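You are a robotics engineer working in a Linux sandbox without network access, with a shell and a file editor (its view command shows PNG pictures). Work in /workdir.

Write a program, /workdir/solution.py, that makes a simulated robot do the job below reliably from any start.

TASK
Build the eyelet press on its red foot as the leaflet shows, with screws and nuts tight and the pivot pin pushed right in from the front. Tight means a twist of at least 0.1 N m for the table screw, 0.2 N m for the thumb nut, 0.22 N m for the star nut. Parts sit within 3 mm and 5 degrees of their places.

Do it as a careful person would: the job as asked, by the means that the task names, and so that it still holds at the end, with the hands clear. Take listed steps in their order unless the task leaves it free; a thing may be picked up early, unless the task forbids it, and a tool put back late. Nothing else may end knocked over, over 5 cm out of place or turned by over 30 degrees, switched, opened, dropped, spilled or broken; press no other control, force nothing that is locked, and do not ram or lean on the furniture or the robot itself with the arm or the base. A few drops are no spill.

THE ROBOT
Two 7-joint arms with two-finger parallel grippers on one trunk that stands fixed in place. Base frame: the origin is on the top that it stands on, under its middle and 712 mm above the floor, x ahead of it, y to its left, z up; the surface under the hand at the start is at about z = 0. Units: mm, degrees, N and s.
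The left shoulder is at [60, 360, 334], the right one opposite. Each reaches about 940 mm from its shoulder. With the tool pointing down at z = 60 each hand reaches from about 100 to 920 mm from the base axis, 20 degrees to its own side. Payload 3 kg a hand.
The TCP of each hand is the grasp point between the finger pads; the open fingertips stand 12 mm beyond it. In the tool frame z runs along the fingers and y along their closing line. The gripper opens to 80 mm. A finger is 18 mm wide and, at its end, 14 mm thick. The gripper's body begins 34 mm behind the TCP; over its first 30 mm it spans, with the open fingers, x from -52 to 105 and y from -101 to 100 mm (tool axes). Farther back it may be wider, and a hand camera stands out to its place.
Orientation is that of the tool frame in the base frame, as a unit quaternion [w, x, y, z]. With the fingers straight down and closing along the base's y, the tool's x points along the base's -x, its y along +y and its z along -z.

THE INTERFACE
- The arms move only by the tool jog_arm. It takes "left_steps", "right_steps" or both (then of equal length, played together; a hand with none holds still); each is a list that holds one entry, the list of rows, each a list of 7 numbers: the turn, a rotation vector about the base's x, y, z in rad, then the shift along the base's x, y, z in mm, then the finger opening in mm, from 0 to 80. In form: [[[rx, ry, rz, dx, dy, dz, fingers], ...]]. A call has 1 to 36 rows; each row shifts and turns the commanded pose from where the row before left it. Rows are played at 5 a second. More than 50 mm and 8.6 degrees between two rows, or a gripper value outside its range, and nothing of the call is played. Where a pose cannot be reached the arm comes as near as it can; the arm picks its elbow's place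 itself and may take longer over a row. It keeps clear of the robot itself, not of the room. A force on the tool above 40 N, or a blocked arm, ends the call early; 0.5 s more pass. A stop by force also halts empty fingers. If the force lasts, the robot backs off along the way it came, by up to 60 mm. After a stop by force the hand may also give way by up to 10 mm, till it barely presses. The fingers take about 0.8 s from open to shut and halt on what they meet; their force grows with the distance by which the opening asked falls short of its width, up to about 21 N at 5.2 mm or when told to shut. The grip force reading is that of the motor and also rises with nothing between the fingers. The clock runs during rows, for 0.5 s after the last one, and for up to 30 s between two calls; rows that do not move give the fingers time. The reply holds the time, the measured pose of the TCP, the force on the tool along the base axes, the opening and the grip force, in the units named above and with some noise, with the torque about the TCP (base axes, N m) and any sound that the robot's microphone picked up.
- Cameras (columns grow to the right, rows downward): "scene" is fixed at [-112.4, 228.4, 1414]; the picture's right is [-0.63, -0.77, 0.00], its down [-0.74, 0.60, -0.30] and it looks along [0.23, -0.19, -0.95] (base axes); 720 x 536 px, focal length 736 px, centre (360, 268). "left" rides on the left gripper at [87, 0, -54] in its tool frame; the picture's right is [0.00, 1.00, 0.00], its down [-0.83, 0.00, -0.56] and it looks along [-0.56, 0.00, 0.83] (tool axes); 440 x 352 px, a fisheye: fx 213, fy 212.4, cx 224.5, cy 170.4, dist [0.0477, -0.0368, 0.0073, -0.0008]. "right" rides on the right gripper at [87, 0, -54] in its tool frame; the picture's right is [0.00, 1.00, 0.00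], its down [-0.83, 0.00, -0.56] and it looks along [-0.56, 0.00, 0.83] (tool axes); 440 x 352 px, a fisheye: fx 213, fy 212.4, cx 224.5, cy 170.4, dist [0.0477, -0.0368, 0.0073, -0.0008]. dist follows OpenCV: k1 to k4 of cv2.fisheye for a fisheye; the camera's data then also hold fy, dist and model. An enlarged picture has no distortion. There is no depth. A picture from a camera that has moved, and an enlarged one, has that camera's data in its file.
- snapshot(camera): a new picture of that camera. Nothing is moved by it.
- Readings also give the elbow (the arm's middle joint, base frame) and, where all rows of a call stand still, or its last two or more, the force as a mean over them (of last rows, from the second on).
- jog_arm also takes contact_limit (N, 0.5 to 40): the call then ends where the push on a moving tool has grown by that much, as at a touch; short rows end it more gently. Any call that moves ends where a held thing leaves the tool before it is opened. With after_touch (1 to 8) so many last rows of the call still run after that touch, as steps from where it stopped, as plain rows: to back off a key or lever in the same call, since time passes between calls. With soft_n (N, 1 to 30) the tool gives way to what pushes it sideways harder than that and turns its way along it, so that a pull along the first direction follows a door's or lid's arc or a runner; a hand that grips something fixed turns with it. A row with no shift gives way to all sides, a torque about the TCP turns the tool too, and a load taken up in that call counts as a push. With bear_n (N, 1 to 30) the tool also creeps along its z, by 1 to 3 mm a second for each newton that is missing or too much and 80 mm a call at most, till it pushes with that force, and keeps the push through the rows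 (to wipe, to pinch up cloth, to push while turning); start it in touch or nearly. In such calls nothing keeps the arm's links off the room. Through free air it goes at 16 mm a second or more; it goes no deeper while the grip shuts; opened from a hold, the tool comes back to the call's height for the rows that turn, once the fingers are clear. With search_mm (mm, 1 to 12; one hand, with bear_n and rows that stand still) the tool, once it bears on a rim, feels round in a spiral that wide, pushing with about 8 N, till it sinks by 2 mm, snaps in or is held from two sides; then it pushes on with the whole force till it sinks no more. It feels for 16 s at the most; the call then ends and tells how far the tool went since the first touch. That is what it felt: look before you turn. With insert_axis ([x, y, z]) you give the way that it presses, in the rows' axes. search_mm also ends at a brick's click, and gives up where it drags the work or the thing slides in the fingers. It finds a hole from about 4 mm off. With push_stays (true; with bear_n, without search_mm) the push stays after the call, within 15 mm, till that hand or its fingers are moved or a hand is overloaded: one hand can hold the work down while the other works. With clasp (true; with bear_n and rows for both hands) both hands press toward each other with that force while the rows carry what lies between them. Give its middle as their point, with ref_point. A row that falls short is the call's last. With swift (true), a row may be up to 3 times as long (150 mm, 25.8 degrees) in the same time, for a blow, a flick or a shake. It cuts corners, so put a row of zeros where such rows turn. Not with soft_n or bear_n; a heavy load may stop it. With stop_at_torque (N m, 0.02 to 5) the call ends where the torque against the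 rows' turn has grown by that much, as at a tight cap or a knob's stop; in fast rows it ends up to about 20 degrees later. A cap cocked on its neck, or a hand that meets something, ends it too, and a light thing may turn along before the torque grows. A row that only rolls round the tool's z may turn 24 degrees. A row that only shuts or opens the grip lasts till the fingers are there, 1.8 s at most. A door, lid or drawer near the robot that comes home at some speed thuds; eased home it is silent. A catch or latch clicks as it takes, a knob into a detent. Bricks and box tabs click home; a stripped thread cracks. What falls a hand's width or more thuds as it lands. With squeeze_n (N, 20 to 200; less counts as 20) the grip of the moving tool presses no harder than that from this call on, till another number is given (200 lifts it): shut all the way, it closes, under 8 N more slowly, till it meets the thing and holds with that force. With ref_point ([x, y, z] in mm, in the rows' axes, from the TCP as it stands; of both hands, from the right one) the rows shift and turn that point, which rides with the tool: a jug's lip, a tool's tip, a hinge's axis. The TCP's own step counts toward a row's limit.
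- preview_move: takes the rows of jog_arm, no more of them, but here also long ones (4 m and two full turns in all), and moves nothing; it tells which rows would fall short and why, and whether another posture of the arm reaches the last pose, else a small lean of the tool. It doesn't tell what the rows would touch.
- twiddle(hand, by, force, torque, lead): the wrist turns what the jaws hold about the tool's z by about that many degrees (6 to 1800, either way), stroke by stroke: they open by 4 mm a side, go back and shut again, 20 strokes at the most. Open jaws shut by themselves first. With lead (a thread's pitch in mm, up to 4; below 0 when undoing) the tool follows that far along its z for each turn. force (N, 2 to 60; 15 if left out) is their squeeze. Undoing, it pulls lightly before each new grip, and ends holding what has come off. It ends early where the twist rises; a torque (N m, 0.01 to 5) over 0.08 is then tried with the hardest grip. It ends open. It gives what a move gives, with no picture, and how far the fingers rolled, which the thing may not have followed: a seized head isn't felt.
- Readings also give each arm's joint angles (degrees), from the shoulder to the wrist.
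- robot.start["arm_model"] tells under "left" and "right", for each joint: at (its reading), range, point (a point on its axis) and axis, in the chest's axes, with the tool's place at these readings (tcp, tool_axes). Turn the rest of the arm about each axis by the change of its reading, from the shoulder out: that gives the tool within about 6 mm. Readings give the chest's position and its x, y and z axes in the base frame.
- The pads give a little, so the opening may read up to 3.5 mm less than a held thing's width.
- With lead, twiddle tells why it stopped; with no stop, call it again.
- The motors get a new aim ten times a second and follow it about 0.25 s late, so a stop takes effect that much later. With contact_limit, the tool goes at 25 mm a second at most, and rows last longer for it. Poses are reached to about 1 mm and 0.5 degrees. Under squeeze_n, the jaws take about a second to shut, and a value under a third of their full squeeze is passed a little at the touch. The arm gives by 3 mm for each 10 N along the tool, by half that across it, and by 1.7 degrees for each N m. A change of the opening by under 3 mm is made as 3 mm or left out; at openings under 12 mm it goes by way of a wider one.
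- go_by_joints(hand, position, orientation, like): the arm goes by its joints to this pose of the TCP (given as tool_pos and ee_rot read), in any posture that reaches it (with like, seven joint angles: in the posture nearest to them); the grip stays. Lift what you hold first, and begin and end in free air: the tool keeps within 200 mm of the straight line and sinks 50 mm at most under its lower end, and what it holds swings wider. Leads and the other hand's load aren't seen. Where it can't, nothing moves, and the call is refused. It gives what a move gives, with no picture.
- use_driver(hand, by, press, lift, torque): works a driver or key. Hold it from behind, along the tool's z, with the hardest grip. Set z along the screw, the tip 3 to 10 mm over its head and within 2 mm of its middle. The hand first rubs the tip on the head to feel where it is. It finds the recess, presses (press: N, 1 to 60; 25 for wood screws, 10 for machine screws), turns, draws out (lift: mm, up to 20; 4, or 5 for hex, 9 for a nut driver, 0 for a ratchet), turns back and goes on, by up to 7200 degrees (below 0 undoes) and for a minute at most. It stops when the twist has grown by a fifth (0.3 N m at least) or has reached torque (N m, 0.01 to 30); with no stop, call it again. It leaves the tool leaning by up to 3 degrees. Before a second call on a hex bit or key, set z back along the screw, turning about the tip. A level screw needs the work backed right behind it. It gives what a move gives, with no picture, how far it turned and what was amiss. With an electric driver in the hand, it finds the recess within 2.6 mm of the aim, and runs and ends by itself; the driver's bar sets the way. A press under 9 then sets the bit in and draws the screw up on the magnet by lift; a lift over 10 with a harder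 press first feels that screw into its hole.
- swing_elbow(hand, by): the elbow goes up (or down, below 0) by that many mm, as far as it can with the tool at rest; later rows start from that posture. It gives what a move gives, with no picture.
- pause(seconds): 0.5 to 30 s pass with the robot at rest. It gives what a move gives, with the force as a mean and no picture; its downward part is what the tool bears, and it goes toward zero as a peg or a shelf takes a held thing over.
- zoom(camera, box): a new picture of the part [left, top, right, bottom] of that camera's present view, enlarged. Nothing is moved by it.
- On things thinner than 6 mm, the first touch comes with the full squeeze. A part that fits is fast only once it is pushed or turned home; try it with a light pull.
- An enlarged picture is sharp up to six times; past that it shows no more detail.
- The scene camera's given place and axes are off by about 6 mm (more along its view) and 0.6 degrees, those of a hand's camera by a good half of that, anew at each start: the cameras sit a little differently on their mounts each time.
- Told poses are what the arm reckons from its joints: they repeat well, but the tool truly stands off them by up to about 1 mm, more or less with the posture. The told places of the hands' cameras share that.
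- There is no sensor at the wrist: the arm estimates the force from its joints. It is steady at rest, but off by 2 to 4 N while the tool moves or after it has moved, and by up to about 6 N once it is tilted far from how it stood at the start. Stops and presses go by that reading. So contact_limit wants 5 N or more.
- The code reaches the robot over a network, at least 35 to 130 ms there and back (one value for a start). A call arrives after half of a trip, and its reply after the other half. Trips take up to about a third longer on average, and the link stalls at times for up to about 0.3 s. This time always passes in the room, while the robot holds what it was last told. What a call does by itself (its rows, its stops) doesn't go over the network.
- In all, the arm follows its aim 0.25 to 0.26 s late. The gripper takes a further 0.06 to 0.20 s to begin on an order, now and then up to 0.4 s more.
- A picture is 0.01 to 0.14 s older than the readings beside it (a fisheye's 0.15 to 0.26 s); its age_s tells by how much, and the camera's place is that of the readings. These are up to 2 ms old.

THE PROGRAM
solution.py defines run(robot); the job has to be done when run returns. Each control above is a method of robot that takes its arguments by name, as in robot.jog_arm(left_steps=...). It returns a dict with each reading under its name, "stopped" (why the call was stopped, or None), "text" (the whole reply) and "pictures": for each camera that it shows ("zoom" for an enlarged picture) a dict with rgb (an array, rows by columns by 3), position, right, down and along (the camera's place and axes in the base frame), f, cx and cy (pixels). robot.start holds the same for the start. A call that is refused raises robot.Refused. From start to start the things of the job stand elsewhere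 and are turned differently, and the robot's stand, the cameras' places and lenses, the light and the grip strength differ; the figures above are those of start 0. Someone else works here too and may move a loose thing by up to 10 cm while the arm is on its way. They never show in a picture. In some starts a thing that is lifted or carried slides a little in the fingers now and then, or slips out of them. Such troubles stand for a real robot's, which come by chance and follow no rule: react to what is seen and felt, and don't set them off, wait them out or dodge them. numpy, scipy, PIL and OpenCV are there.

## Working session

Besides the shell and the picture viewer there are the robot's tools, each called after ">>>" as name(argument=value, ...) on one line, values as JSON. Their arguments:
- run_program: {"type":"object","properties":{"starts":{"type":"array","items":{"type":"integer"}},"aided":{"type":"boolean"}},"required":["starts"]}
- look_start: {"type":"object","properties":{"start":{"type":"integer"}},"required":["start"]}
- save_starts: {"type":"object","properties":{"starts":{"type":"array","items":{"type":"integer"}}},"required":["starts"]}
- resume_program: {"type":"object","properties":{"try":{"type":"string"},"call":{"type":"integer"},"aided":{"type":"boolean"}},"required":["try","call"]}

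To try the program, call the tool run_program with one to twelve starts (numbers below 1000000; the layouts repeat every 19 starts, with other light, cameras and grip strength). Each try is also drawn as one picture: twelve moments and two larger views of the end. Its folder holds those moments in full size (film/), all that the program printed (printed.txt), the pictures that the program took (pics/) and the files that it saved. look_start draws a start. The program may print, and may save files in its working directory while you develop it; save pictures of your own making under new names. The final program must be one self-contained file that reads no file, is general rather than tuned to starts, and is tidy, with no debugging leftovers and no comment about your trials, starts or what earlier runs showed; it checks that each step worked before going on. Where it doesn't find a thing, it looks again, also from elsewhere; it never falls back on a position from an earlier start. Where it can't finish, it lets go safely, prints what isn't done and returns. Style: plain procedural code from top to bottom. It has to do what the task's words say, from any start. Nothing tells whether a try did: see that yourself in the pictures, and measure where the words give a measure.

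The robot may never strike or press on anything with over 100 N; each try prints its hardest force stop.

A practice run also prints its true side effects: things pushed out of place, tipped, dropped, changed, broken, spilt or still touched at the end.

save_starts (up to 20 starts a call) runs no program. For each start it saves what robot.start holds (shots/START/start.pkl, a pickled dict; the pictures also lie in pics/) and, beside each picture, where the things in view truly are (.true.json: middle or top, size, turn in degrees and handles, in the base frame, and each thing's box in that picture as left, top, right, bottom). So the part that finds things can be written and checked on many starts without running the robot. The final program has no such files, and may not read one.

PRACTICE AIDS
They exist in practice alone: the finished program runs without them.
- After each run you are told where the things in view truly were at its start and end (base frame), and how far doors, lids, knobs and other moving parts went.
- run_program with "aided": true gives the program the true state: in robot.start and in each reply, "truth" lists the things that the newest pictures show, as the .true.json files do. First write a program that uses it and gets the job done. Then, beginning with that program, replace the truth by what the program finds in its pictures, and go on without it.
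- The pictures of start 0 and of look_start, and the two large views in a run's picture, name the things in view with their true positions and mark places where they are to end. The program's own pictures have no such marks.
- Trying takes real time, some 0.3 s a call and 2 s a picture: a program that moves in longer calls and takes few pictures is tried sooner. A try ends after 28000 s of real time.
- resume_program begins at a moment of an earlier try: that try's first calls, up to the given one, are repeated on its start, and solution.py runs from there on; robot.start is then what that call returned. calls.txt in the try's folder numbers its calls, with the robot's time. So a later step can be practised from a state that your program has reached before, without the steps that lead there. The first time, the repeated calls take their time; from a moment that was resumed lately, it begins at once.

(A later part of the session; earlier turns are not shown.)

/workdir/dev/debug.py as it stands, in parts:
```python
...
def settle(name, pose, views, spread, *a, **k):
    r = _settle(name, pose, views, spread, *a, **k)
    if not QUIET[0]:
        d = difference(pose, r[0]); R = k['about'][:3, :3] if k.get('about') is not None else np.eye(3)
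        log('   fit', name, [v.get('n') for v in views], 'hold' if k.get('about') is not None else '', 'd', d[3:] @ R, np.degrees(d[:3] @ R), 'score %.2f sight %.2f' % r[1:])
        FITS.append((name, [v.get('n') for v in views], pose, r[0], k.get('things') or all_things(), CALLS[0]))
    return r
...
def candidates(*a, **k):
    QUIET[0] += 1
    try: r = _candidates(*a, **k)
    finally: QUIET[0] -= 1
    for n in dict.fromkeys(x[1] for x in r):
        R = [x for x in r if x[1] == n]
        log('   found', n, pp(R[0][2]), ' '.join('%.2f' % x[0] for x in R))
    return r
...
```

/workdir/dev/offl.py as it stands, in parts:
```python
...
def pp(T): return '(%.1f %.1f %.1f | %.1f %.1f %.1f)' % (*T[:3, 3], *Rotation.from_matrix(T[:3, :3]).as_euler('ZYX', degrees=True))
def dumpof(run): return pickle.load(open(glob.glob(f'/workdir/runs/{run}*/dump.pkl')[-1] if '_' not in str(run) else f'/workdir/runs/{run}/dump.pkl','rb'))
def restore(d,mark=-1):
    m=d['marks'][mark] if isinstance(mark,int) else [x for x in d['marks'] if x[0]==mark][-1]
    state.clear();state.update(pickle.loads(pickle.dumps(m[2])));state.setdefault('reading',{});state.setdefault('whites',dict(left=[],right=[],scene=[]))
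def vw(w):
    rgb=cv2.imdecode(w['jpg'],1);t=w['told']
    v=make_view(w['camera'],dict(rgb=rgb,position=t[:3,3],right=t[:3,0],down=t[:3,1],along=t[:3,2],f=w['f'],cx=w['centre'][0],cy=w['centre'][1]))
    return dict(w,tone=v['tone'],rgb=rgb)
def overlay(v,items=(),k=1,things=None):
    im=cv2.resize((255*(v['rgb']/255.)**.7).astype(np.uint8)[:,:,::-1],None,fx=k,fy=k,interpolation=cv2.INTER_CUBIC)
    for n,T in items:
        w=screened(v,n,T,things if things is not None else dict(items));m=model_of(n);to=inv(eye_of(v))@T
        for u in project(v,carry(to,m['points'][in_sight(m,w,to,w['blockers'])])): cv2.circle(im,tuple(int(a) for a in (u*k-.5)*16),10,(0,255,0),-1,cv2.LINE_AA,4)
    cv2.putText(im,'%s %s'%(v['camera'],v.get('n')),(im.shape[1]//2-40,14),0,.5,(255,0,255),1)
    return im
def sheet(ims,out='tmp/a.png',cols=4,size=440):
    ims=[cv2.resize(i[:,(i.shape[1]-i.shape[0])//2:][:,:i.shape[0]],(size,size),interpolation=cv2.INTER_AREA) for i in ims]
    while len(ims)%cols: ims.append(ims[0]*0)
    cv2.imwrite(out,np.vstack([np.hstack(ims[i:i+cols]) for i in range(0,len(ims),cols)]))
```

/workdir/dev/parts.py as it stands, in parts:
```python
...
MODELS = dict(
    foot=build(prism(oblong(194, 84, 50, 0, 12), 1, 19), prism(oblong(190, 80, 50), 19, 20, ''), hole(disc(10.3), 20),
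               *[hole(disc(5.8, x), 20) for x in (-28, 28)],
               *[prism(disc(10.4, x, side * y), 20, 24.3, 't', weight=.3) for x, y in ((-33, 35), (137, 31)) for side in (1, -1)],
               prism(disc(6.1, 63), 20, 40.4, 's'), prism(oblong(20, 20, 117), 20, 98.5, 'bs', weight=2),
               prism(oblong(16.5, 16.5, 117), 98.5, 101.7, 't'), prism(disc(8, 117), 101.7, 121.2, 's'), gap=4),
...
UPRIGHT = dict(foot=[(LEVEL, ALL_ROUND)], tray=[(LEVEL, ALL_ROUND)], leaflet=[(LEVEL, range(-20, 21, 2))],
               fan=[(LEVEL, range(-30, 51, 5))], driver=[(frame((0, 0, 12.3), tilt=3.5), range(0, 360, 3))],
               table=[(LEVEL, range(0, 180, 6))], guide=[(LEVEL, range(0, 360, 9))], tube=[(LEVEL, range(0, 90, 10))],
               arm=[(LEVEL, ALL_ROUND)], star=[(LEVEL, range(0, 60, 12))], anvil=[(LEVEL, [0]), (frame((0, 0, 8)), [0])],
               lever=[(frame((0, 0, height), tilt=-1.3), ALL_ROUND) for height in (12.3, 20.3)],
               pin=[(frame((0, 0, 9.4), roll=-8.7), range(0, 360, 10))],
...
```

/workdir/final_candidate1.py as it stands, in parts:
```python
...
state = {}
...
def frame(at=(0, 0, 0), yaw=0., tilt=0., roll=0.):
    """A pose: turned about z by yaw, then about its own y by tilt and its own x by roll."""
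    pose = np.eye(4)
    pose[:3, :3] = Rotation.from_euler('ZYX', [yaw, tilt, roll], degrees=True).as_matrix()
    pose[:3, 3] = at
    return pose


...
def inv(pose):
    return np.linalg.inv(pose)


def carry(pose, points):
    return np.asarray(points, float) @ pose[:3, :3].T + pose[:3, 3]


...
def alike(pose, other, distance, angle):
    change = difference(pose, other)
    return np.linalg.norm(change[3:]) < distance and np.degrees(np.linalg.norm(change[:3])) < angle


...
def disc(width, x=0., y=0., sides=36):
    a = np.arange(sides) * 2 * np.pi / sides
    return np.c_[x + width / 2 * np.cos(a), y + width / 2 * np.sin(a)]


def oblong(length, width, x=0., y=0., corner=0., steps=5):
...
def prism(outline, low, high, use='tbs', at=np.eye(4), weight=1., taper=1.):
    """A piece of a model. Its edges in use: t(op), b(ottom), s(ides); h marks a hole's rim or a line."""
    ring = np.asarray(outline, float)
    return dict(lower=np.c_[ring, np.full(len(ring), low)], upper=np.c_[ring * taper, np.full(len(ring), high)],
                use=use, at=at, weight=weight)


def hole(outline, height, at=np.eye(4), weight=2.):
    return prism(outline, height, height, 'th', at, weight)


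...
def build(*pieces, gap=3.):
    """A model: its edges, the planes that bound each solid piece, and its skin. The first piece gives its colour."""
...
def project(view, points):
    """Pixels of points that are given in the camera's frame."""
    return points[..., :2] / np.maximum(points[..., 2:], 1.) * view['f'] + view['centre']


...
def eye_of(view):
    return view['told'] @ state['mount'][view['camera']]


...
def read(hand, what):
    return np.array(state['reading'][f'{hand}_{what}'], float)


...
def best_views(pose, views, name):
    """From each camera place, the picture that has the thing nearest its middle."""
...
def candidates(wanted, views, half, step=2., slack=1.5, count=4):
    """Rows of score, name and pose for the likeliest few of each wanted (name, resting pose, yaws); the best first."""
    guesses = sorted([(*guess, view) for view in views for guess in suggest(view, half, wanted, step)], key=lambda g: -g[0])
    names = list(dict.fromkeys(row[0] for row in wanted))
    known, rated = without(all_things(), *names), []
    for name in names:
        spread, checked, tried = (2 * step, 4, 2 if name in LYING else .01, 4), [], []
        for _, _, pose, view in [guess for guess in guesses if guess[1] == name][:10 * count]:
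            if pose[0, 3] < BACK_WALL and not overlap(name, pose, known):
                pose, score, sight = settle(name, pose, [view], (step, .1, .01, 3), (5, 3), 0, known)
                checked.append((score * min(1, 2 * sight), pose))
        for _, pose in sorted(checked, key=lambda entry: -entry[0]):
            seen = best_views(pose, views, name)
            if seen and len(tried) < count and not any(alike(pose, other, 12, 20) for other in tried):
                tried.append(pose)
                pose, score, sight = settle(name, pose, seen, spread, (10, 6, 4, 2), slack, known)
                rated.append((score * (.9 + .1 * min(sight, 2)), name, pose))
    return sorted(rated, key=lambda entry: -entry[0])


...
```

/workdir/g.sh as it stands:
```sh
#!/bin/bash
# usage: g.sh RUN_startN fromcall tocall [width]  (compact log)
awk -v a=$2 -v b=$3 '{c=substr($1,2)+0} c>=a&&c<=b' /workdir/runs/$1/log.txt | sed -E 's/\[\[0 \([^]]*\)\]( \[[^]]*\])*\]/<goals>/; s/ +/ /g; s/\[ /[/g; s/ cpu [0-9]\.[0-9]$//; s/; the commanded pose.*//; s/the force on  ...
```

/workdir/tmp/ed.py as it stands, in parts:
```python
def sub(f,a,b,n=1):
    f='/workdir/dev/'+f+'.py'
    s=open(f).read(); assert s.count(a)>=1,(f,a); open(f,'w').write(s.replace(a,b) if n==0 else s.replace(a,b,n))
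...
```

```bash
cd /workdir && ./g.sh 067_start123 1050 1600 200 | grep -v "^\[[0-9]* [0-9]*s\] fit\|found"; ./g.sh 067_start123 1880 2090 200 | head -50
```

```text
[1053 1707s] aim right arm (0.0 0 0.0 | 0 0 0.0) [0 0 -1.] -> (334.0 -35.5 152.0 | -89.9 14.9 180.0)
[1054 1713s] > jog_arm stopped in row 26 (right hand): contact
[1054 1713s] push_home right arm (334.0 -35.5 152.0 | -89.9 14.9 180.0) [0 0 -1.] -> True
[1054 1713s] left 0.5890146418786344
[1059 1720s] MARK mount arm
[1059 1720s] plan_move spring <24> 25.00  36 -> <right tilt -15 cost 1 6 wait 30 at (115.9 154.6 24.2 | 164.9 -15.0 0) top [116. 155. 169.]> cpu 34.5
[1075 1779s] take spring <right tilt -15 cost 1 6 wait 30 at (115.9 154.6 24.2 | 164.9 -15.0 0) top [116. 155. 169.]> -> None
[1075 1779s] MARK held spring
[1076 1781s] > go_by_joints heard: thud / stopped (right hand): the held thing left the tool
[1076 1781s] bring right <24> 25.00 RAISED Blocked('the right arm was stopped on its way')
[1076 1781s] TROUBLE mount spring the right arm was stopped on its way
[1164 1822s] MARK search spring
[1175 1844s] EXAMINE spring [235.84 106.38 11.48] views 324 326 0.48 (231.0 94.7 11.4 | 61.1 90.0 -4.5) 0.48 (231.4 94.7 11.1 | 69.3 88.1 2.4)
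[1175 1844s] RESULT spring ('(231.0 94.7 11.4 | -118.9 -90.0 4.5)', array([236.22, 106.12, 11.44]))
[1175 1844s] plan_move spring <24> 25.00  36 -> <right tilt -75 cost 4 20 wait -45 at (229.9 92.2 16.6 | 65.5 15.0 0) top [230. 92. 162.]> cpu 17.4
[1193 1896s] meeting 0.04611426779323176 1 [35.55 -30.14 -3.33 144.41 39.1 50.81 -79. ] [30.69 -28.93 1.27 146.02 43.41 49.88 -83. ]
[1195 1899s] > go_by_joints heard: thud, thud, thud / stopped (right hand): the held thing left the tool
[1195 1899s] hand_over right (0.0 0 27.0 | 180.0 0 180.0) 22.60 RAISED Blocked('the right arm was stopped on its way')
[1195 1899s] take spring <right tilt -75 cost 4 20 wait -45 at (229.9 92.2 16.6 | 65.5 15.0 0) top [230. 92. 162.]> RAISED Blocked('the right arm was stopped on its way')
[1195 1899s] TROUBLE mount spring the right arm was stopped on its way
[1283 1934s] MARK search spring
[1304 1974s] EXAMINE spring [362.98 203.95 11.51] views 403 405 0.33 (370.8 194.6 11.1 | -48.9 90.0 -175.4) 0.33 (356.1 213.2 11.1 | -53.3 90.0 -0.2)
[1320 2002s] EXAMINE spring [317.52 63.41 12.25] views 406 408 0.00 (317.2 63.0 0 | 0 0 0) 0.00 (317.2 63.0 0 | 0 0 0)
[1334 2025s] EXAMINE spring [236.17 106.65 11.43] views 409 411 0.00 (243.6 91.2 0 | 0 0.0 0) 0.00 (231.0 94.7 11.4 | -115.2 -90.0 1.9)
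[1348 2051s] EXAMINE spring [333.93 14.99 114.25] views 412 414 0.00 (333.1 14.1 102.0 | -90.0 0 0.0) 0.00 (333.0 14.0 102.0 | -90.0 0 0.0)
[1367 2084s] EXAMINE spring [122.81 189.17 12.25] views 415 417 0.00 (122.4 189.8 0 | 0 0 0) -0.05 (122.9 191.3 3.9 | 0.1 -1.1 -1.2)
[1381 2108s] EXAMINE spring [186.38 199.46 12.25] views 418 420 0.00 (186.3 199.5 0 | 0 0 0) -0.05 (186.0 199.1 0.1 | 0 -0.7 -0.7)
[1394 2131s] EXAMINE spring [227.5 72.5 12.25] views 421 423 0.00 (226.3 72.0 0 | 0 0 0) 0.00 (242.2 92.5 0 | 0 0 0)
[1410 2160s] EXAMINE spring [485.29 75. 12.25] views 424 426 0.00 (485.5 75.3 0 | 0 0 0) -0.05 (484.6 74.2 0.4 | 0 2.7 1.7)
[1410 2160s] RESULT spring ('(370.8 194.6 11.1 | 131.1 -90.0 175.4)', array([363.31, 204.66, 11.11]))
[1410 2160s] plan_move spring <24> 25.00  36 -> <right tilt -90 cost 4 16 wait -45 at (370.2 195.4 15.1 | 126.5 0 0) top [315. 141. 157.]> cpu 19.8
[1432 2220s] > jog_arm stopped in row 11 (right hand): the held thing left the tool
[1432 2220s] take spring <right tilt -90 cost 4 16 wait -45 at (370.2 195.4 15.1 | 126.5 0 0) top [315. 141. 157.]> RAISED Blocked('the right hand was stopped: stopped in row 11 (right hand): the held
[1432 2220s] TROUBLE mount spring the right hand was stopped: stopped in row 11 (right hand): the held thing left the tool
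[1523 2261s] MARK search spring
[1540 2291s] EXAMINE spring [422.84 128.33 11.3 ] views 503 505 0.43 (428.9 117.4 11.3 | 119.1 90.0 0) 0.41 (417.0 139.3 11.2 | -59.0 90.0 3.5)
[1540 2291s] RESULT spring ('(428.9 117.4 11.3 | -60.9 -90.0 0)', array([422.81, 128.3 , 11.26]))
[1540 2291s] plan_move spring <24> 25.00  36 -> <right tilt -90 cost 1 12 wait -45 at (428.4 118.3 15.3 | 119.1 0 0) top [428. 118. 160.]> cpu 17.0
[1557 2345s] meeting 0.16960510356640518 2 [28.22 -30.91 0.78 147.58 52.7 51.63 -91. ] [35.29 -30.18 -5.02 149.23 51.09 47.58 -91. ]
[1572 2371s] SLID spring (0.9 0.1 0.9 | 0 -2.0 -0.1)
[1574 2375s] hand_over right (0.0 0 27.0 | 180.0 0 180.0) 22.60 -> None
[1574 2375s] take spring <right tilt -90 cost 1 12 wait -45 at (428.4 118.3 15.3 | 119.1 0 0) top [428. 118. 160.]> -> None
[1574 2375s] MARK held spring
[1578 2382s] bring left <24> 25.00 -> <left tilt 3 cost 2 0 wait -45 at (333.3 14.2 129.9 | -120.0 2.8 -0.2) top [333. 14. 215.]>
[1588 2391s] aim left spring (0.0 0 0.0 | -30.0 0 0.0) [0 0 -1.] -> (333.8 14.4 128.7 | 59.6 -2.4 179.8)
[1589 2393s] > jog_arm stopped in row 6 (left hand): contact
[1589 2393s] push_home left spring (333.8 14.4 128.7 | 59.6 -2.4 179.8) [0 0 -1.] -> True
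[1589 2393s] left -0.5333546018719915
[1594 2400s] MARK mount spring
[1594 2400s] plan_move collar <24> 25.50  36 -> <right tilt -15 cost 10 18 wait 30 at (269.0 356.9 15.4 | 45.0 -15.0 0) top [324. 302. 157.]> cpu 21.5
[1880 2918s] fit star [566] hold d [0.13 -0.02 -0.01] [0 0 0.15] score 0.46 sight 1.00
[1880 2918s] height -0.5 -0.0
[1884 2924s] MARK run_down star
[1884 2924s] plan_move lever <goals> 31.00  36 -> <right tilt 30 cost 4 17 wait -45 at (305.5 -452.7 27.1 | -3.3 31.3 0.7) top [305. -453. 172.]> cpu 19.8
[1891 2956s] fit lever [569] d [-0.93 9.39 0 ] [0 0 2.55] score 0.29 sight 1.00
[1893 2962s] fit lever [570] d [0.09 0.96 0 ] [0 0 1.66] score 0.38 sight 0.83
[1893 2962s] fit lever [569, 570] d [0.23 -0.2 -0.39] [0 0 0.02] score 0.32 sight 1.83
[1900 2972s] > jog_arm stopped in row 12 (right hand): contact
[1900 2972s] take lever <right tilt 30 cost 4 17 wait -45 at (305.5 -452.7 27.1 | -3.3 31.3 0.7) top [305. -453. 172.]> RAISED Blocked('the fingers met something at the lever')
[1900 2972s] TROUBLE mount lever the fingers met something at the lever
[1986 3013s] MARK search lever
[1986 3013s] found lever (366.1 -458.8 12.7 | -0.9 -1.1 -0.1) 0.63 0.42 0.38 0.34 0.33 0.33 0.33 0.31 0.27 0.26
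[1996 3042s] found lever (366.9 -458.8 12.4 | -0.8 -1.1 0.4) 0.56 0.33 0.30 0.26 0.26 0.24
[1996 3042s] EXAMINE lever [307.14 -457.21 12.66] views 639 641 0.51 (366.8 -458.8 12.3 | -0.8 -1.1 0.4) 0.50 (366.9 -458.8 12.6 | -0.8 -1.1 -0.1)
[1996 3042s] RESULT lever ('(366.9 -458.8 12.6 | -0.8 -1.1 -0.1)', array([307.92, -457.4 , 12.59]))
[1996 3042s] plan_move lever <goals> 31.00  36 -> <right tilt 30 cost 4 18 wait -45 at (330.7 -458.3 21.3 | -0.8 28.9 -0.1) top [331. -536. 163.]> cpu 16.9
[2000 3068s] fit lever [642] d [-0.27 -0.17 -0.01] [0. 0 -0.05] score 0.56 sight 0.97
[2002 3075s] fit lever [643] d [0.51 0.3 0 ] [0 0 -0.04] score 0.55 sight 1.00
[2002 3075s] fit lever [642, 643] d [0. 0.07 -1. ] [0.48 0.05 0.09] score 0.59 sight 1.98
[2008 3083s] fit lever [644] hold d [-0.36 0.09 -0.03] [0 -0.05 0.02] score 0.44 sight 0.46
[2010 3092s] take lever <right tilt 30 cost 4 18 wait -45 at (330.7 -458.3 21.3 | -0.8 28.9 -0.1) top [331. -536. 163.]> -> None
[2010 3092s] MARK held lever
[2014 3097s] fit lever [645] hold d [-0.29 0 0.69] [0. -1.24 0 ] score 0.62 sight 0.44
[2015 3100s] bring right <goals> 31.00 -> <right tilt 30 cost 4 0 wait -45 at (333.8 0.6 154.6 | -90.0 29.9 0) top [334. 1. 226.]>
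[2018 3101s] fit lever [647] hold d [-0.29 0.02 1.02] [-0.01 -1.15 0.03] score 0.65 sight 0.45
[2018 3101s] fit lever [646, 647] hold d [0.23 -0.05 0.01] [0. 0.01 -0.02] score 0.50 sight 0.45
[2019 3101s] fit arm [646, 647, 648] d [0.11 -0.04 0.1 ] [0.03 -0.01 -0.04] score 0.00 sight 0.00
[2020 3103s] aim right lever (0.0 0 0.0 | 0 0 0.0) [0 0 -1.] -> (334.0 0.3 154.7 | 89.9 -29.9 180.0)
[2021 3107s] > jog_arm stopped in row 17 (right hand): contact
[2021 3107s] push_home right lever (334.0 0.3 154.7 | 89.9 -29.9 180.0) [0 0 -1.] -> True
[2021 3107s] left 1.0058038634648199
[2026 3114s] fit lever [649, 650] d [1.25 -0.01 -1. ] [0.15 0.24 0.19] score 0.64 sight 1.65
[2026 3114s] MARK mount lever
[2026 3114s] plan_move pin <goals> [(0.0 -41.0 0 | 0 0.0 0) (0.0 0 0.0 | 0 0.0 0)] 25  36 -> <left tilt 0 cost 11 19 wait 30 at (292.2 -338.7 22.0 | 9.3 0 0) top [339. -292. 147.]>
[2033 3133s] fit pin [651] d [1.04 -0.7 0 ] [0. 0 0.02] score 0.53 sight 1.00
[2035 3139s] fit pin [652] d [1.51 1.47 0.01] [0. 0 0.03] score 0.53 sight 1.00
[2044 3151s] fit pin [653] hold d [-0.07 0.07 0 ] [0 0 -0.03] score 0.09 sight 0.45
[2046 3159s] take pin <left tilt 0 cost 11 19 wait 30 at (292.2 -338.7 22.0 | 9.3 0 0) top [339. -292. 147.]> -> None
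[2046 3159s] MARK held pin
[2050 3164s] fit pin [654] hold d [0. 0.01 0.4 ] [0 -0.09 0 ] score 0.25 sight 0.45
[2051 3165s] bring left <goals> [(0.0 -41.0 0 | 0 0.0 0) (0.0 0 0.0 | 0 0.0 0)] 25 -> <left tilt 0 cost 4 0 wait 30 at (307.9 -35.4 146.9 | 0 0 0) top [267. -35. 192.]>
[2054 3167s] fit pin [656] hold d [-0.01 0.02 0.43] [0 0.21 0.01] score 0.25 sight 0.45
[2054 3167s] fit pin [655, 656] hold d [0.12 0.03 0 ] [0 0 0] score 0.21 sight 0.91
[2055 3167s] fit arm [655, 656, 657] d [1.85 -0.26 0.27] [0.15 -0.24 -0.49] score 0.55 sight 0.26
[2059 3173s] aim left pin (0.0 0 0 | 0 0 0.0) [1. 0 0] -> (309.1 -35.6 146.9 | 179.5 0.2 179.9)
[2060 3178s] > jog_arm stopped in row 23 (left hand): contact
[2060 3178s] push_home left pin (309.1 -35.6 146.9 | 179.5 0.2 179.9) [1. 0 0] -> True
[2061 3179s] left -1.3729045741303016
[2067 3188s] fit pin [658, 659] d [0.75 0.09 0.83] [-0.05 0.02 -0.35] score 0.50 sight 0.53
[2067 3188s] MARK mount pin
```

```bash
cd /workdir && cat dev/mod.py; cat tmp/ed.py; ls -d runs/*/dump.pkl | wc -l; cat dev/io.py
```

```text
def disc(width, x=0., y=0., sides=36):
    a = np.arange(sides) * 2 * np.pi / sides
    return np.c_[x + width / 2 * np.cos(a), y + width / 2 * np.sin(a)]


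def oblong(length, width, x=0., y=0., corner=0., steps=5):
    outline = []
    for k, (sx, sy) in enumerate([(1, 1), (-1, 1), (-1, -1), (1, -1)]):
        for a in (k + np.linspace(0, 1, steps if corner else 1)) * np.pi / 2:
            outline.append([x + sx * (length / 2 - corner) + corner * np.cos(a),
                            y + sy * (width / 2 - corner) + corner * np.sin(a)])
    return np.array(outline)


def prism(outline, low, high, use='tbs', at=np.eye(4), weight=1., taper=1.):
    """A piece of a model. Its edges in use: t(op), b(ottom), s(ides); h marks a hole's rim or a line."""
    ring = np.asarray(outline, float)
    return dict(lower=np.c_[ring, np.full(len(ring), low)], upper=np.c_[ring * taper, np.full(len(ring), high)],
                use=use, at=at, weight=weight)


def hole(outline, height, at=np.eye(4), weight=2.):
    return prism(outline, height, height, 'th', at, weight)


def lathed(at, *steps):
    """The pieces of a round thing, from its (place along the axis, width, edges in use up to there)."""
    return [prism(disc(a[1]), a[0], b[0], b[2], at, taper=b[1] / a[1]) for a, b in zip(steps, steps[1:])]


def between(a, b, gap):
    """Points from a to b, ends included, no farther apart than the gap."""
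    return np.linspace(a, b, 1 + int(np.ceil(np.linalg.norm(b - a, axis=-1).max() / gap)))


def edges_of(piece):
    """Rows of point, direction, the two faces' normals, whether only an outline shows, and length."""
    lower, upper, use = piece['lower'], piece['upper'], piece['use']
    side = np.roll(lower, -1, 0) - lower
    up = np.array([0, 0, 1.])
    out = unit(np.cross(side, upper - lower))
    gap = np.clip(np.linalg.norm(side, axis=1).sum() / 70, .8, 6)
    rows = []
    for i in range(len(lower)):
        following = (i + 1) % len(lower)
        for mark, a, b, one, two in (('t', upper[i], upper[following], up, up if 'h' in use else out[i]),
                                     ('b', lower[i], lower[following], -up, out[i]),
                                     ('s', lower[i], upper[i], out[i - 1], out[i])):
            length = np.linalg.norm(b - a)
            count = int(np.clip(length / gap, 1, 20 if mark == 's' else 60))
            for s in (np.arange(count) + .5) / count if mark in use else ():
                rows.append([*(a + s * (b - a)), *unit(b - a), *one, *two, mark == 's' and one @ two > .8, length / count])
    return np.array(rows).reshape(-1, 14)


def skin_of(piece, gap):
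    """Points all over a piece's surface."""
    lower, upper = piece['lower'], piece['upper']
    both = np.stack([lower, upper], 1)
    rims = np.concatenate([between(a, b, gap)[:-1] for a, b in zip(both, np.roll(both, -1, 0))])
    stations = [lower.mean(0), rims[:, 0], rims[:, 1], upper.mean(0)]
    points = np.concatenate([between(a, b, gap).reshape(-1, 3) for a, b in zip(stations, stations[1:])])
    points = np.r_[rims[:, 1], rims[:, 0], points]
    return carry(piece['at'], points[np.unique(np.round(points / (.7 * gap)), axis=0, return_index=True)[1]])


def ball_round(points):
    middle = (points.min(0) + points.max(0)) / 2
    return np.r_[middle, np.linalg.norm(points - middle, axis=1).max()]


def build(*pieces, gap=3.):
    """A model: its edges, the planes that bound each solid piece, and its skin. The first piece gives its colour."""
    rows, planes, skin = [], [], []
    for piece in pieces:
        edges, at = edges_of(piece), piece['at']
        rows.append(np.c_[carry(at, edges[:, :3]), (edges[:, 3:12].reshape(-1, 3) @ at[:3, :3].T).reshape(-1, 9),
                          edges[:, 12], edges[:, 13] * piece['weight']])
        if 'h' not in piece['use']:
            normals = np.r_[disc(2, sides=16) @ np.eye(2, 3), [[0, 0, 1], [0, 0, -1]]]
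            low, high = ((piece[end] @ normals.T).max(0) for end in ('lower', 'upper'))
            reach = np.r_[np.minimum(low, high)[:16] - .3, high[16] - .2, low[17] - .2]
            reach[:16] -= .007 * (reach[0] + reach[8]) * (len(piece['lower']) > 30)
            planes.append(np.c_[normals, -reach] @ inv(at))
            skin.append(skin_of(piece, gap))
    rows = np.concatenate(rows)
    return dict(points=rows[:, :3], along=rows[:, 3:6], face1=rows[:, 6:9], face2=rows[:, 9:12], smooth=rows[:, 12] > 0,
                weight=rows[:, 13], planes=np.array(planes), skin=np.concatenate(skin),
                patch=skin[0][::1 + len(skin[0]) // 150], balls=np.array([ball_round(part) for part in skin]))
def sub(f,a,b,n=1):
    f='/workdir/dev/'+f+'.py'
    s=open(f).read(); assert s.count(a)>=1,(f,a); open(f,'w').write(s.replace(a,b) if n==0 else s.replace(a,b,n))
def cut(f,a,b,new):
    p='/workdir/dev/'+f+'.py';s=open(p).read();i=s.index(a);j=s.index(b,i) if b else len(s);open(p,'w').write(s[:i]+new+s[j:])
91
FLIP = np.diag([-1., 1, -1, 1])
STILL = [0.] * 6


def ask(control, **arguments):
    reply = getattr(state['robot'], control)(**arguments)
    state['reading'].update(reply)
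    return reply


def read(hand, what):
    return np.array(state['reading'][f'{hand}_{what}'], float)


def tool(hand):
    pose = np.eye(4)
    pose[:3, :3] = Rotation.from_quat(np.roll(read(hand, 'ee_rot'), -1)).as_matrix()
    pose[:3, 3] = read(hand, 'tool_pos')
    return pose


def jog(hand, rows, **options):
    """Plays rows; those without an opening keep the last one. Gives the reason of a stop, if any."""
    full = []
    for row in rows:
        state['opening'][hand] = row[6] if len(row) > 6 else state['opening'][hand]
        full.append([float(value) for value in (*row[:6], state['opening'][hand])])
    for index in range(0, len(full), 36):
        stopped = ask('jog_arm', **{hand + '_steps': [full[index:index + 36]]}, **options)['stopped']
        if stopped:
            return stopped
    return None


def glide(hand, target, step=25., rest=0, **options):
    """Moves the tool along a straight line."""
    change = difference(tool(hand), target)
    count = int(np.ceil(max(np.linalg.norm(change[3:]) / step, np.linalg.norm(change[:3]) / .12, 1)))
    return jog(hand, [change / count] * count + [STILL] * rest, **options)


def line_up(hand, target, within=.25, angle=.004):
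    """Corrects the tool's pose in free air till it is at the target."""
    for _ in range(6):
        miss = difference(tool(hand), target)
        if np.linalg.norm(miss[3:] * [1, 1, .5]) < within and np.linalg.norm(miss[:3]) < angle:
            return
        if glide(hand, target, 4, rest=2, contact_limit=8):
            raise Trouble('the hand met something while lining up')


def set_fingers(hand, opening):
    if opening != state['opening'][hand]:
        jog(hand, [[*STILL, opening]] * 3)
```

```bash
cd /workdir && python - <<'E'
exec(open('tmp/ed.py').read())
sub('find',"""                pose, score, sight = settle(name, pose, [view], (step, .1, .01, 3), (5, 3), 0, known)
""","""                pose, score, sight = settle(name, pose, [view], (step, .1, .01, 3), (5, 3), 0, known)
                if sight < .3 and best_views(pose, views, name):
                    # The robot's outline is drawn generously: on what it seems to hide, the other pictures decide.
                    pose, score, sight = settle(name, pose, best_views(pose, views, name), (step, .1, .01, 3), (8, 5, 3), slack, known)
""")
E
cat > tmp/guidetest.py <<'E'
exec(open('dev/offl.py').read())
import warnings; warnings.simplefilter('ignore')
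def guide(w): return build(prism(oblong(36, 48, corner=2), 0, 10), prism(oblong(5, 48, -15.5), 10, 18, 'ts'), hole(disc(6.6, 4), 10, weight=w), hole(disc(6.6, 4), 0, frame(roll=180), w))
for r in sys.argv[1:]:
    r=glob.glob(f'runs/{r}*')[0][5:]
    d=dumpof(r);restore(d,'take_stock parts')
    last=min(f[5] for f in d['fits'] if f[0]=='foot')
    views=[vw(w) for w in d['views'] if w['call']<=last and w['aim'][2]==0]
    T=frame((85,208,0),176) if '124' in r else state['things']['guide']
    del state['things']['guide']
    line=r
    for w in (2,6,12):
        MODELS['guide']=guide(w); t=time.time()
        R=candidates([('guide',*x) for x in UPRIGHT['guide']],views,120,count=6)
        line+=' | w%d true %.2f false %.2f (%.0fs)'%(w,max([s for s,_,p in R if alike(p,T,5,10)],default=0),max([s for s,_,p in R if not alike(p,T,5,10)],default=0),time.time()-t)
    print(line,flush=True)
E
grep -n "def model_of" -A3 dev/*.py | head; (python tmp/guidetest.py 067_start124 067_start122 067_start123 065_start115 065_start117 062_start108 062_start110 042_start96 &  python tmp/guidetest.py 067_start125 067_start135 067_start140 065_start119 065_start121 062_start112 062_start114 042_start105; wait)
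```

```text
dev/plan.py:11:def model_of(name):
dev/plan.py-12-    return MODELS[kind(name)]
dev/plan.py-13-
dev/plan.py-14-
067_start125 | w2 true 0.70 false 0.37 (6s) | w6 true 0.74 false 0.52 (6s) | w12 true 0.77 false 0.53 (6s)
067_start124 | w2 true 0.53 false 0.40 (6s) | w6 true 0.56 false 0.41 (6s) | w12 true 0.57 false 0.45 (6s)
067_start122 | w2 true 0.62 false 0.49 (6s) | w6 true 0.66 false 0.48 (6s) | w12 true 0.70 false 0.47 (6s)
067_start135 | w2 true 0.59 false 0.40 (6s) | w6 true 0.62 false 0.49 (6s) | w12 true 0.64 false 0.47 (6s)
067_start123 | w2 true 0.65 false 0.48 (6s) | w6 true 0.69 false 0.49 (6s) | w12 true 0.72 false 0.50 (6s)
067_start140 | w2 true 0.68 false 0.40 (6s) | w6 true 0.71 false 0.52 (6s) | w12 true 0.74 false 0.41 (6s)
065_start115 | w2 true 0.44 false 0.35 (6s) | w6 true 0.45 false 0.39 (6s) | w12 true 0.43 false 0.46 (6s)
065_start119 | w2 true 0.62 false 0.52 (6s) | w6 true 0.65 false 0.47 (6s) | w12 true 0.69 false 0.50 (6s)
065_start117 | w2 true 0.61 false 0.35 (6s) | w6 true 0.64 false 0.46 (6s) | w12 true 0.66 false 0.50 (7s)
065_start121 | w2 true 0.63 false 0.47 (6s) | w6 true 0.67 false 0.52 (6s) | w12 true 0.69 false 0.55 (6s)
062_start112 | w2 true 0.65 false 0.43 (4s) | w6 true 0.68 false 0.50 (4s) | w12 true 0.71 false 0.50 (4s)
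062_start108 | w2 true 0.65 false 0.49 (6s) | w6 true 0.70 false 0.37 (6s) | w12 true 0.72 false 0.38 (6s)
062_start114 | w2 true 0.62 false 0.45 (6s) | w6 true 0.64 false 0.44 (6s) | w12 true 0.64 false 0.48 (7s)
062_start110 | w2 true 0.65 false 0.45 (6s) | w6 true 0.67 false 0.40 (6s) | w12 true 0.68 false 0.42 (6s)
042_start105 | w2 true 0.56 false 0.42 (7s) | w6 true 0.60 false 0.44 (7s) | w12 true 0.64 false 0.49 (7s)
042_start96 | w2 true 0.65 false 0.43 (6s) | w6 true 0.66 false 0.42 (6s) | w12 true 0.65 false 0.48 (6s)
```

```bash
cd /workdir && cat > tmp/guidetest2.py <<'E'
exec(open('dev/offl.py').read())
import warnings; warnings.simplefilter('ignore')
ims=[]
for r in sys.argv[1:]:
    r=glob.glob(f'runs/{r}*')[0][5:]
    d=dumpof(r);restore(d,'take_stock parts')
    last=min(f[5] for f in d['fits'] if f[0]=='foot')
    views=[vw(w) for w in d['views'] if w['call']<=last and w['aim'][2]==0]
    T=frame((85,208,0),176) if '124' in r else state['things']['guide']
    del state['things']['guide']
    R=candidates([('guide',*x) for x in UPRIGHT['guide']],views,120,count=6)
    for s,_,p in R[:3]:
        V=best_views(p,views,'guide')
        print(r,alike(p,T,5,10),'%.2f'%s,pp(p),[(v['camera'][0],'%.2f %.1f'%settle('guide',p,[v],(1.5,.1,.01,.1),(5,3,2))[1:]) for v in V])
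        v=sorted(V,key=lambda v:v['camera']!='scene')[0];im=overlay(v,[('guide',p)]);u=project(v,carry(inv(eye_of(v)),p[:3,3]));k=int(60*v['f']/carry(inv(eye_of(v)),p[:3,3])[2])
        ims.append(cv2.getRectSubPix(im,(2*k,2*k),tuple(map(float,u))))
sheet(ims,cols=6,size=240)
E
python tmp/guidetest2.py 067_start124 067_start122 067_start123 065_start115 065_start119 062_start108
```

```text
067_start124 True 0.53 (83.9 206.9 1.3 | 176.4 0.0 0.0) [('r', '0.37 1.0'), ('s', '0.00 0.0'), ('l', '0.57 1.0'), ('l', '0.42 1.0'), ('l', '0.48 1.0'), ('r', '0.42 1.0')]
067_start124 False 0.40 (289.2 -408.9 -1.6 | 0.8 0.0 -0.0) [('l', '0.35 1.0'), ('l', '0.38 1.0'), ('r', '0.38 1.0'), ('s', '0.00 0.0'), ('r', '0.26 1.0')]
067_start124 False 0.40 (295.5 177.6 -5.2 | -100.9 -0.0 -0.0) [('s', '0.24 0.2'), ('r', '0.21 0.1'), ('l', '0.40 0.5'), ('l', '0.35 0.3'), ('r', '0.38 0.3')]
067_start122 True 0.62 (82.4 232.7 -0.6 | -165.1 -0.0 -0.0) [('r', '0.60 1.0'), ('s', '0.57 1.0'), ('l', '0.48 1.0'), ('l', '0.48 1.0'), ('r', '0.61 1.0')]
067_start122 False 0.49 (289.8 -402.4 -1.3 | 0.9 0.0 0.0) [('l', '0.16 0.1'), ('l', '0.42 0.5'), ('r', '0.42 0.6'), ('s', '0.00 0.0'), ('r', '0.44 0.8')]
067_start122 False 0.38 (288.6 155.0 -3.0 | -1.7 -0.0 -0.0) [('s', '0.22 0.8'), ('r', '0.29 0.7'), ('r', '0.19 0.5'), ('l', '0.42 1.0'), ('l', '0.37 0.8')]
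067_start123 True 0.65 (174.5 153.1 0.5 | -6.6 0.0 0.0) [('s', '0.55 1.0'), ('r', '0.42 1.0'), ('l', '0.65 1.0'), ('l', '0.66 1.0'), ('r', '0.53 1.0')]
067_start123 False 0.48 (287.6 -344.3 0.1 | 0.8 -0.0 0.0) [('s', '0.19 0.2'), ('l', '0.43 0.7'), ('l', '0.48 0.7'), ('r', '0.41 0.9'), ('r', '0.38 0.8')]
067_start123 False 0.46 (304.8 147.8 -5.1 | -70.1 -0.0 -0.0) [('s', '0.43 0.3'), ('r', '0.14 0.1'), ('l', '0.49 0.5'), ('l', '0.37 0.3'), ('r', '0.37 0.2')]
065_start115 True 0.44 (137.4 161.2 -0.2 | 122.2 -0.0 0.0) [('r', '0.46 1.0'), ('s', '0.28 1.0'), ('l', '0.29 1.0'), ('l', '0.32 1.0'), ('r', '0.58 1.0')]
065_start115 False 0.35 (287.2 9.5 -0.5 | 2.3 0.0 -0.0) [('s', '0.25 0.6'), ('l', '0.36 0.5'), ('l', '0.36 0.5'), ('r', '0.31 0.5'), ('r', '0.31 0.5')]
065_start115 False 0.34 (621.8 -699.5 -1.1 | 90.9 -0.0 0.0) [('r', '0.25 1.0'), ('r', '0.35 1.0')]
065_start119 True 0.62 (263.0 71.0 1.1 | -4.0 -0.0 0.0) [('s', '0.48 1.0'), ('l', '0.53 1.0'), ('l', '0.67 1.0'), ('r', '0.53 1.0'), ('r', '0.50 1.0')]
065_start119 False 0.52 (287.0 -458.8 -1.7 | -1.3 -0.0 -0.0) [('l', '0.44 0.8'), ('s', '0.29 0.9'), ('l', '0.49 0.8'), ('r', '0.49 0.9'), ('r', '0.46 1.0')]
065_start119 False 0.50 (287.7 -410.3 -1.1 | -0.2 -0.0 0.0) [('l', '0.51 0.5'), ('l', '0.45 0.5'), ('r', '0.42 0.5'), ('r', '0.47 0.7'), ('s', '0.31 0.6')]
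062_start108 True 0.65 (152.2 67.7 -1.9 | -148.4 0.0 0.0) [('s', '0.51 1.0'), ('l', '0.38 1.0'), ('l', '0.67 1.0'), ('r', '0.71 1.0'), ('r', '0.57 1.0')]
062_start108 False 0.49 (320.5 201.9 -2.0 | -3.9 -0.0 0.0) [('s', '0.44 0.7'), ('l', '0.42 0.7'), ('l', '0.50 0.9'), ('r', '0.37 1.0')]
062_start108 False 0.42 (287.5 -513.3 -0.6 | 0.6 -0.0 -0.0) [('l', '0.39 1.0'), ('l', '0.35 1.0'), ('s', '0.00 0.0'), ('r', '0.34 1.0'), ('r', '0.41 1.0')]
```

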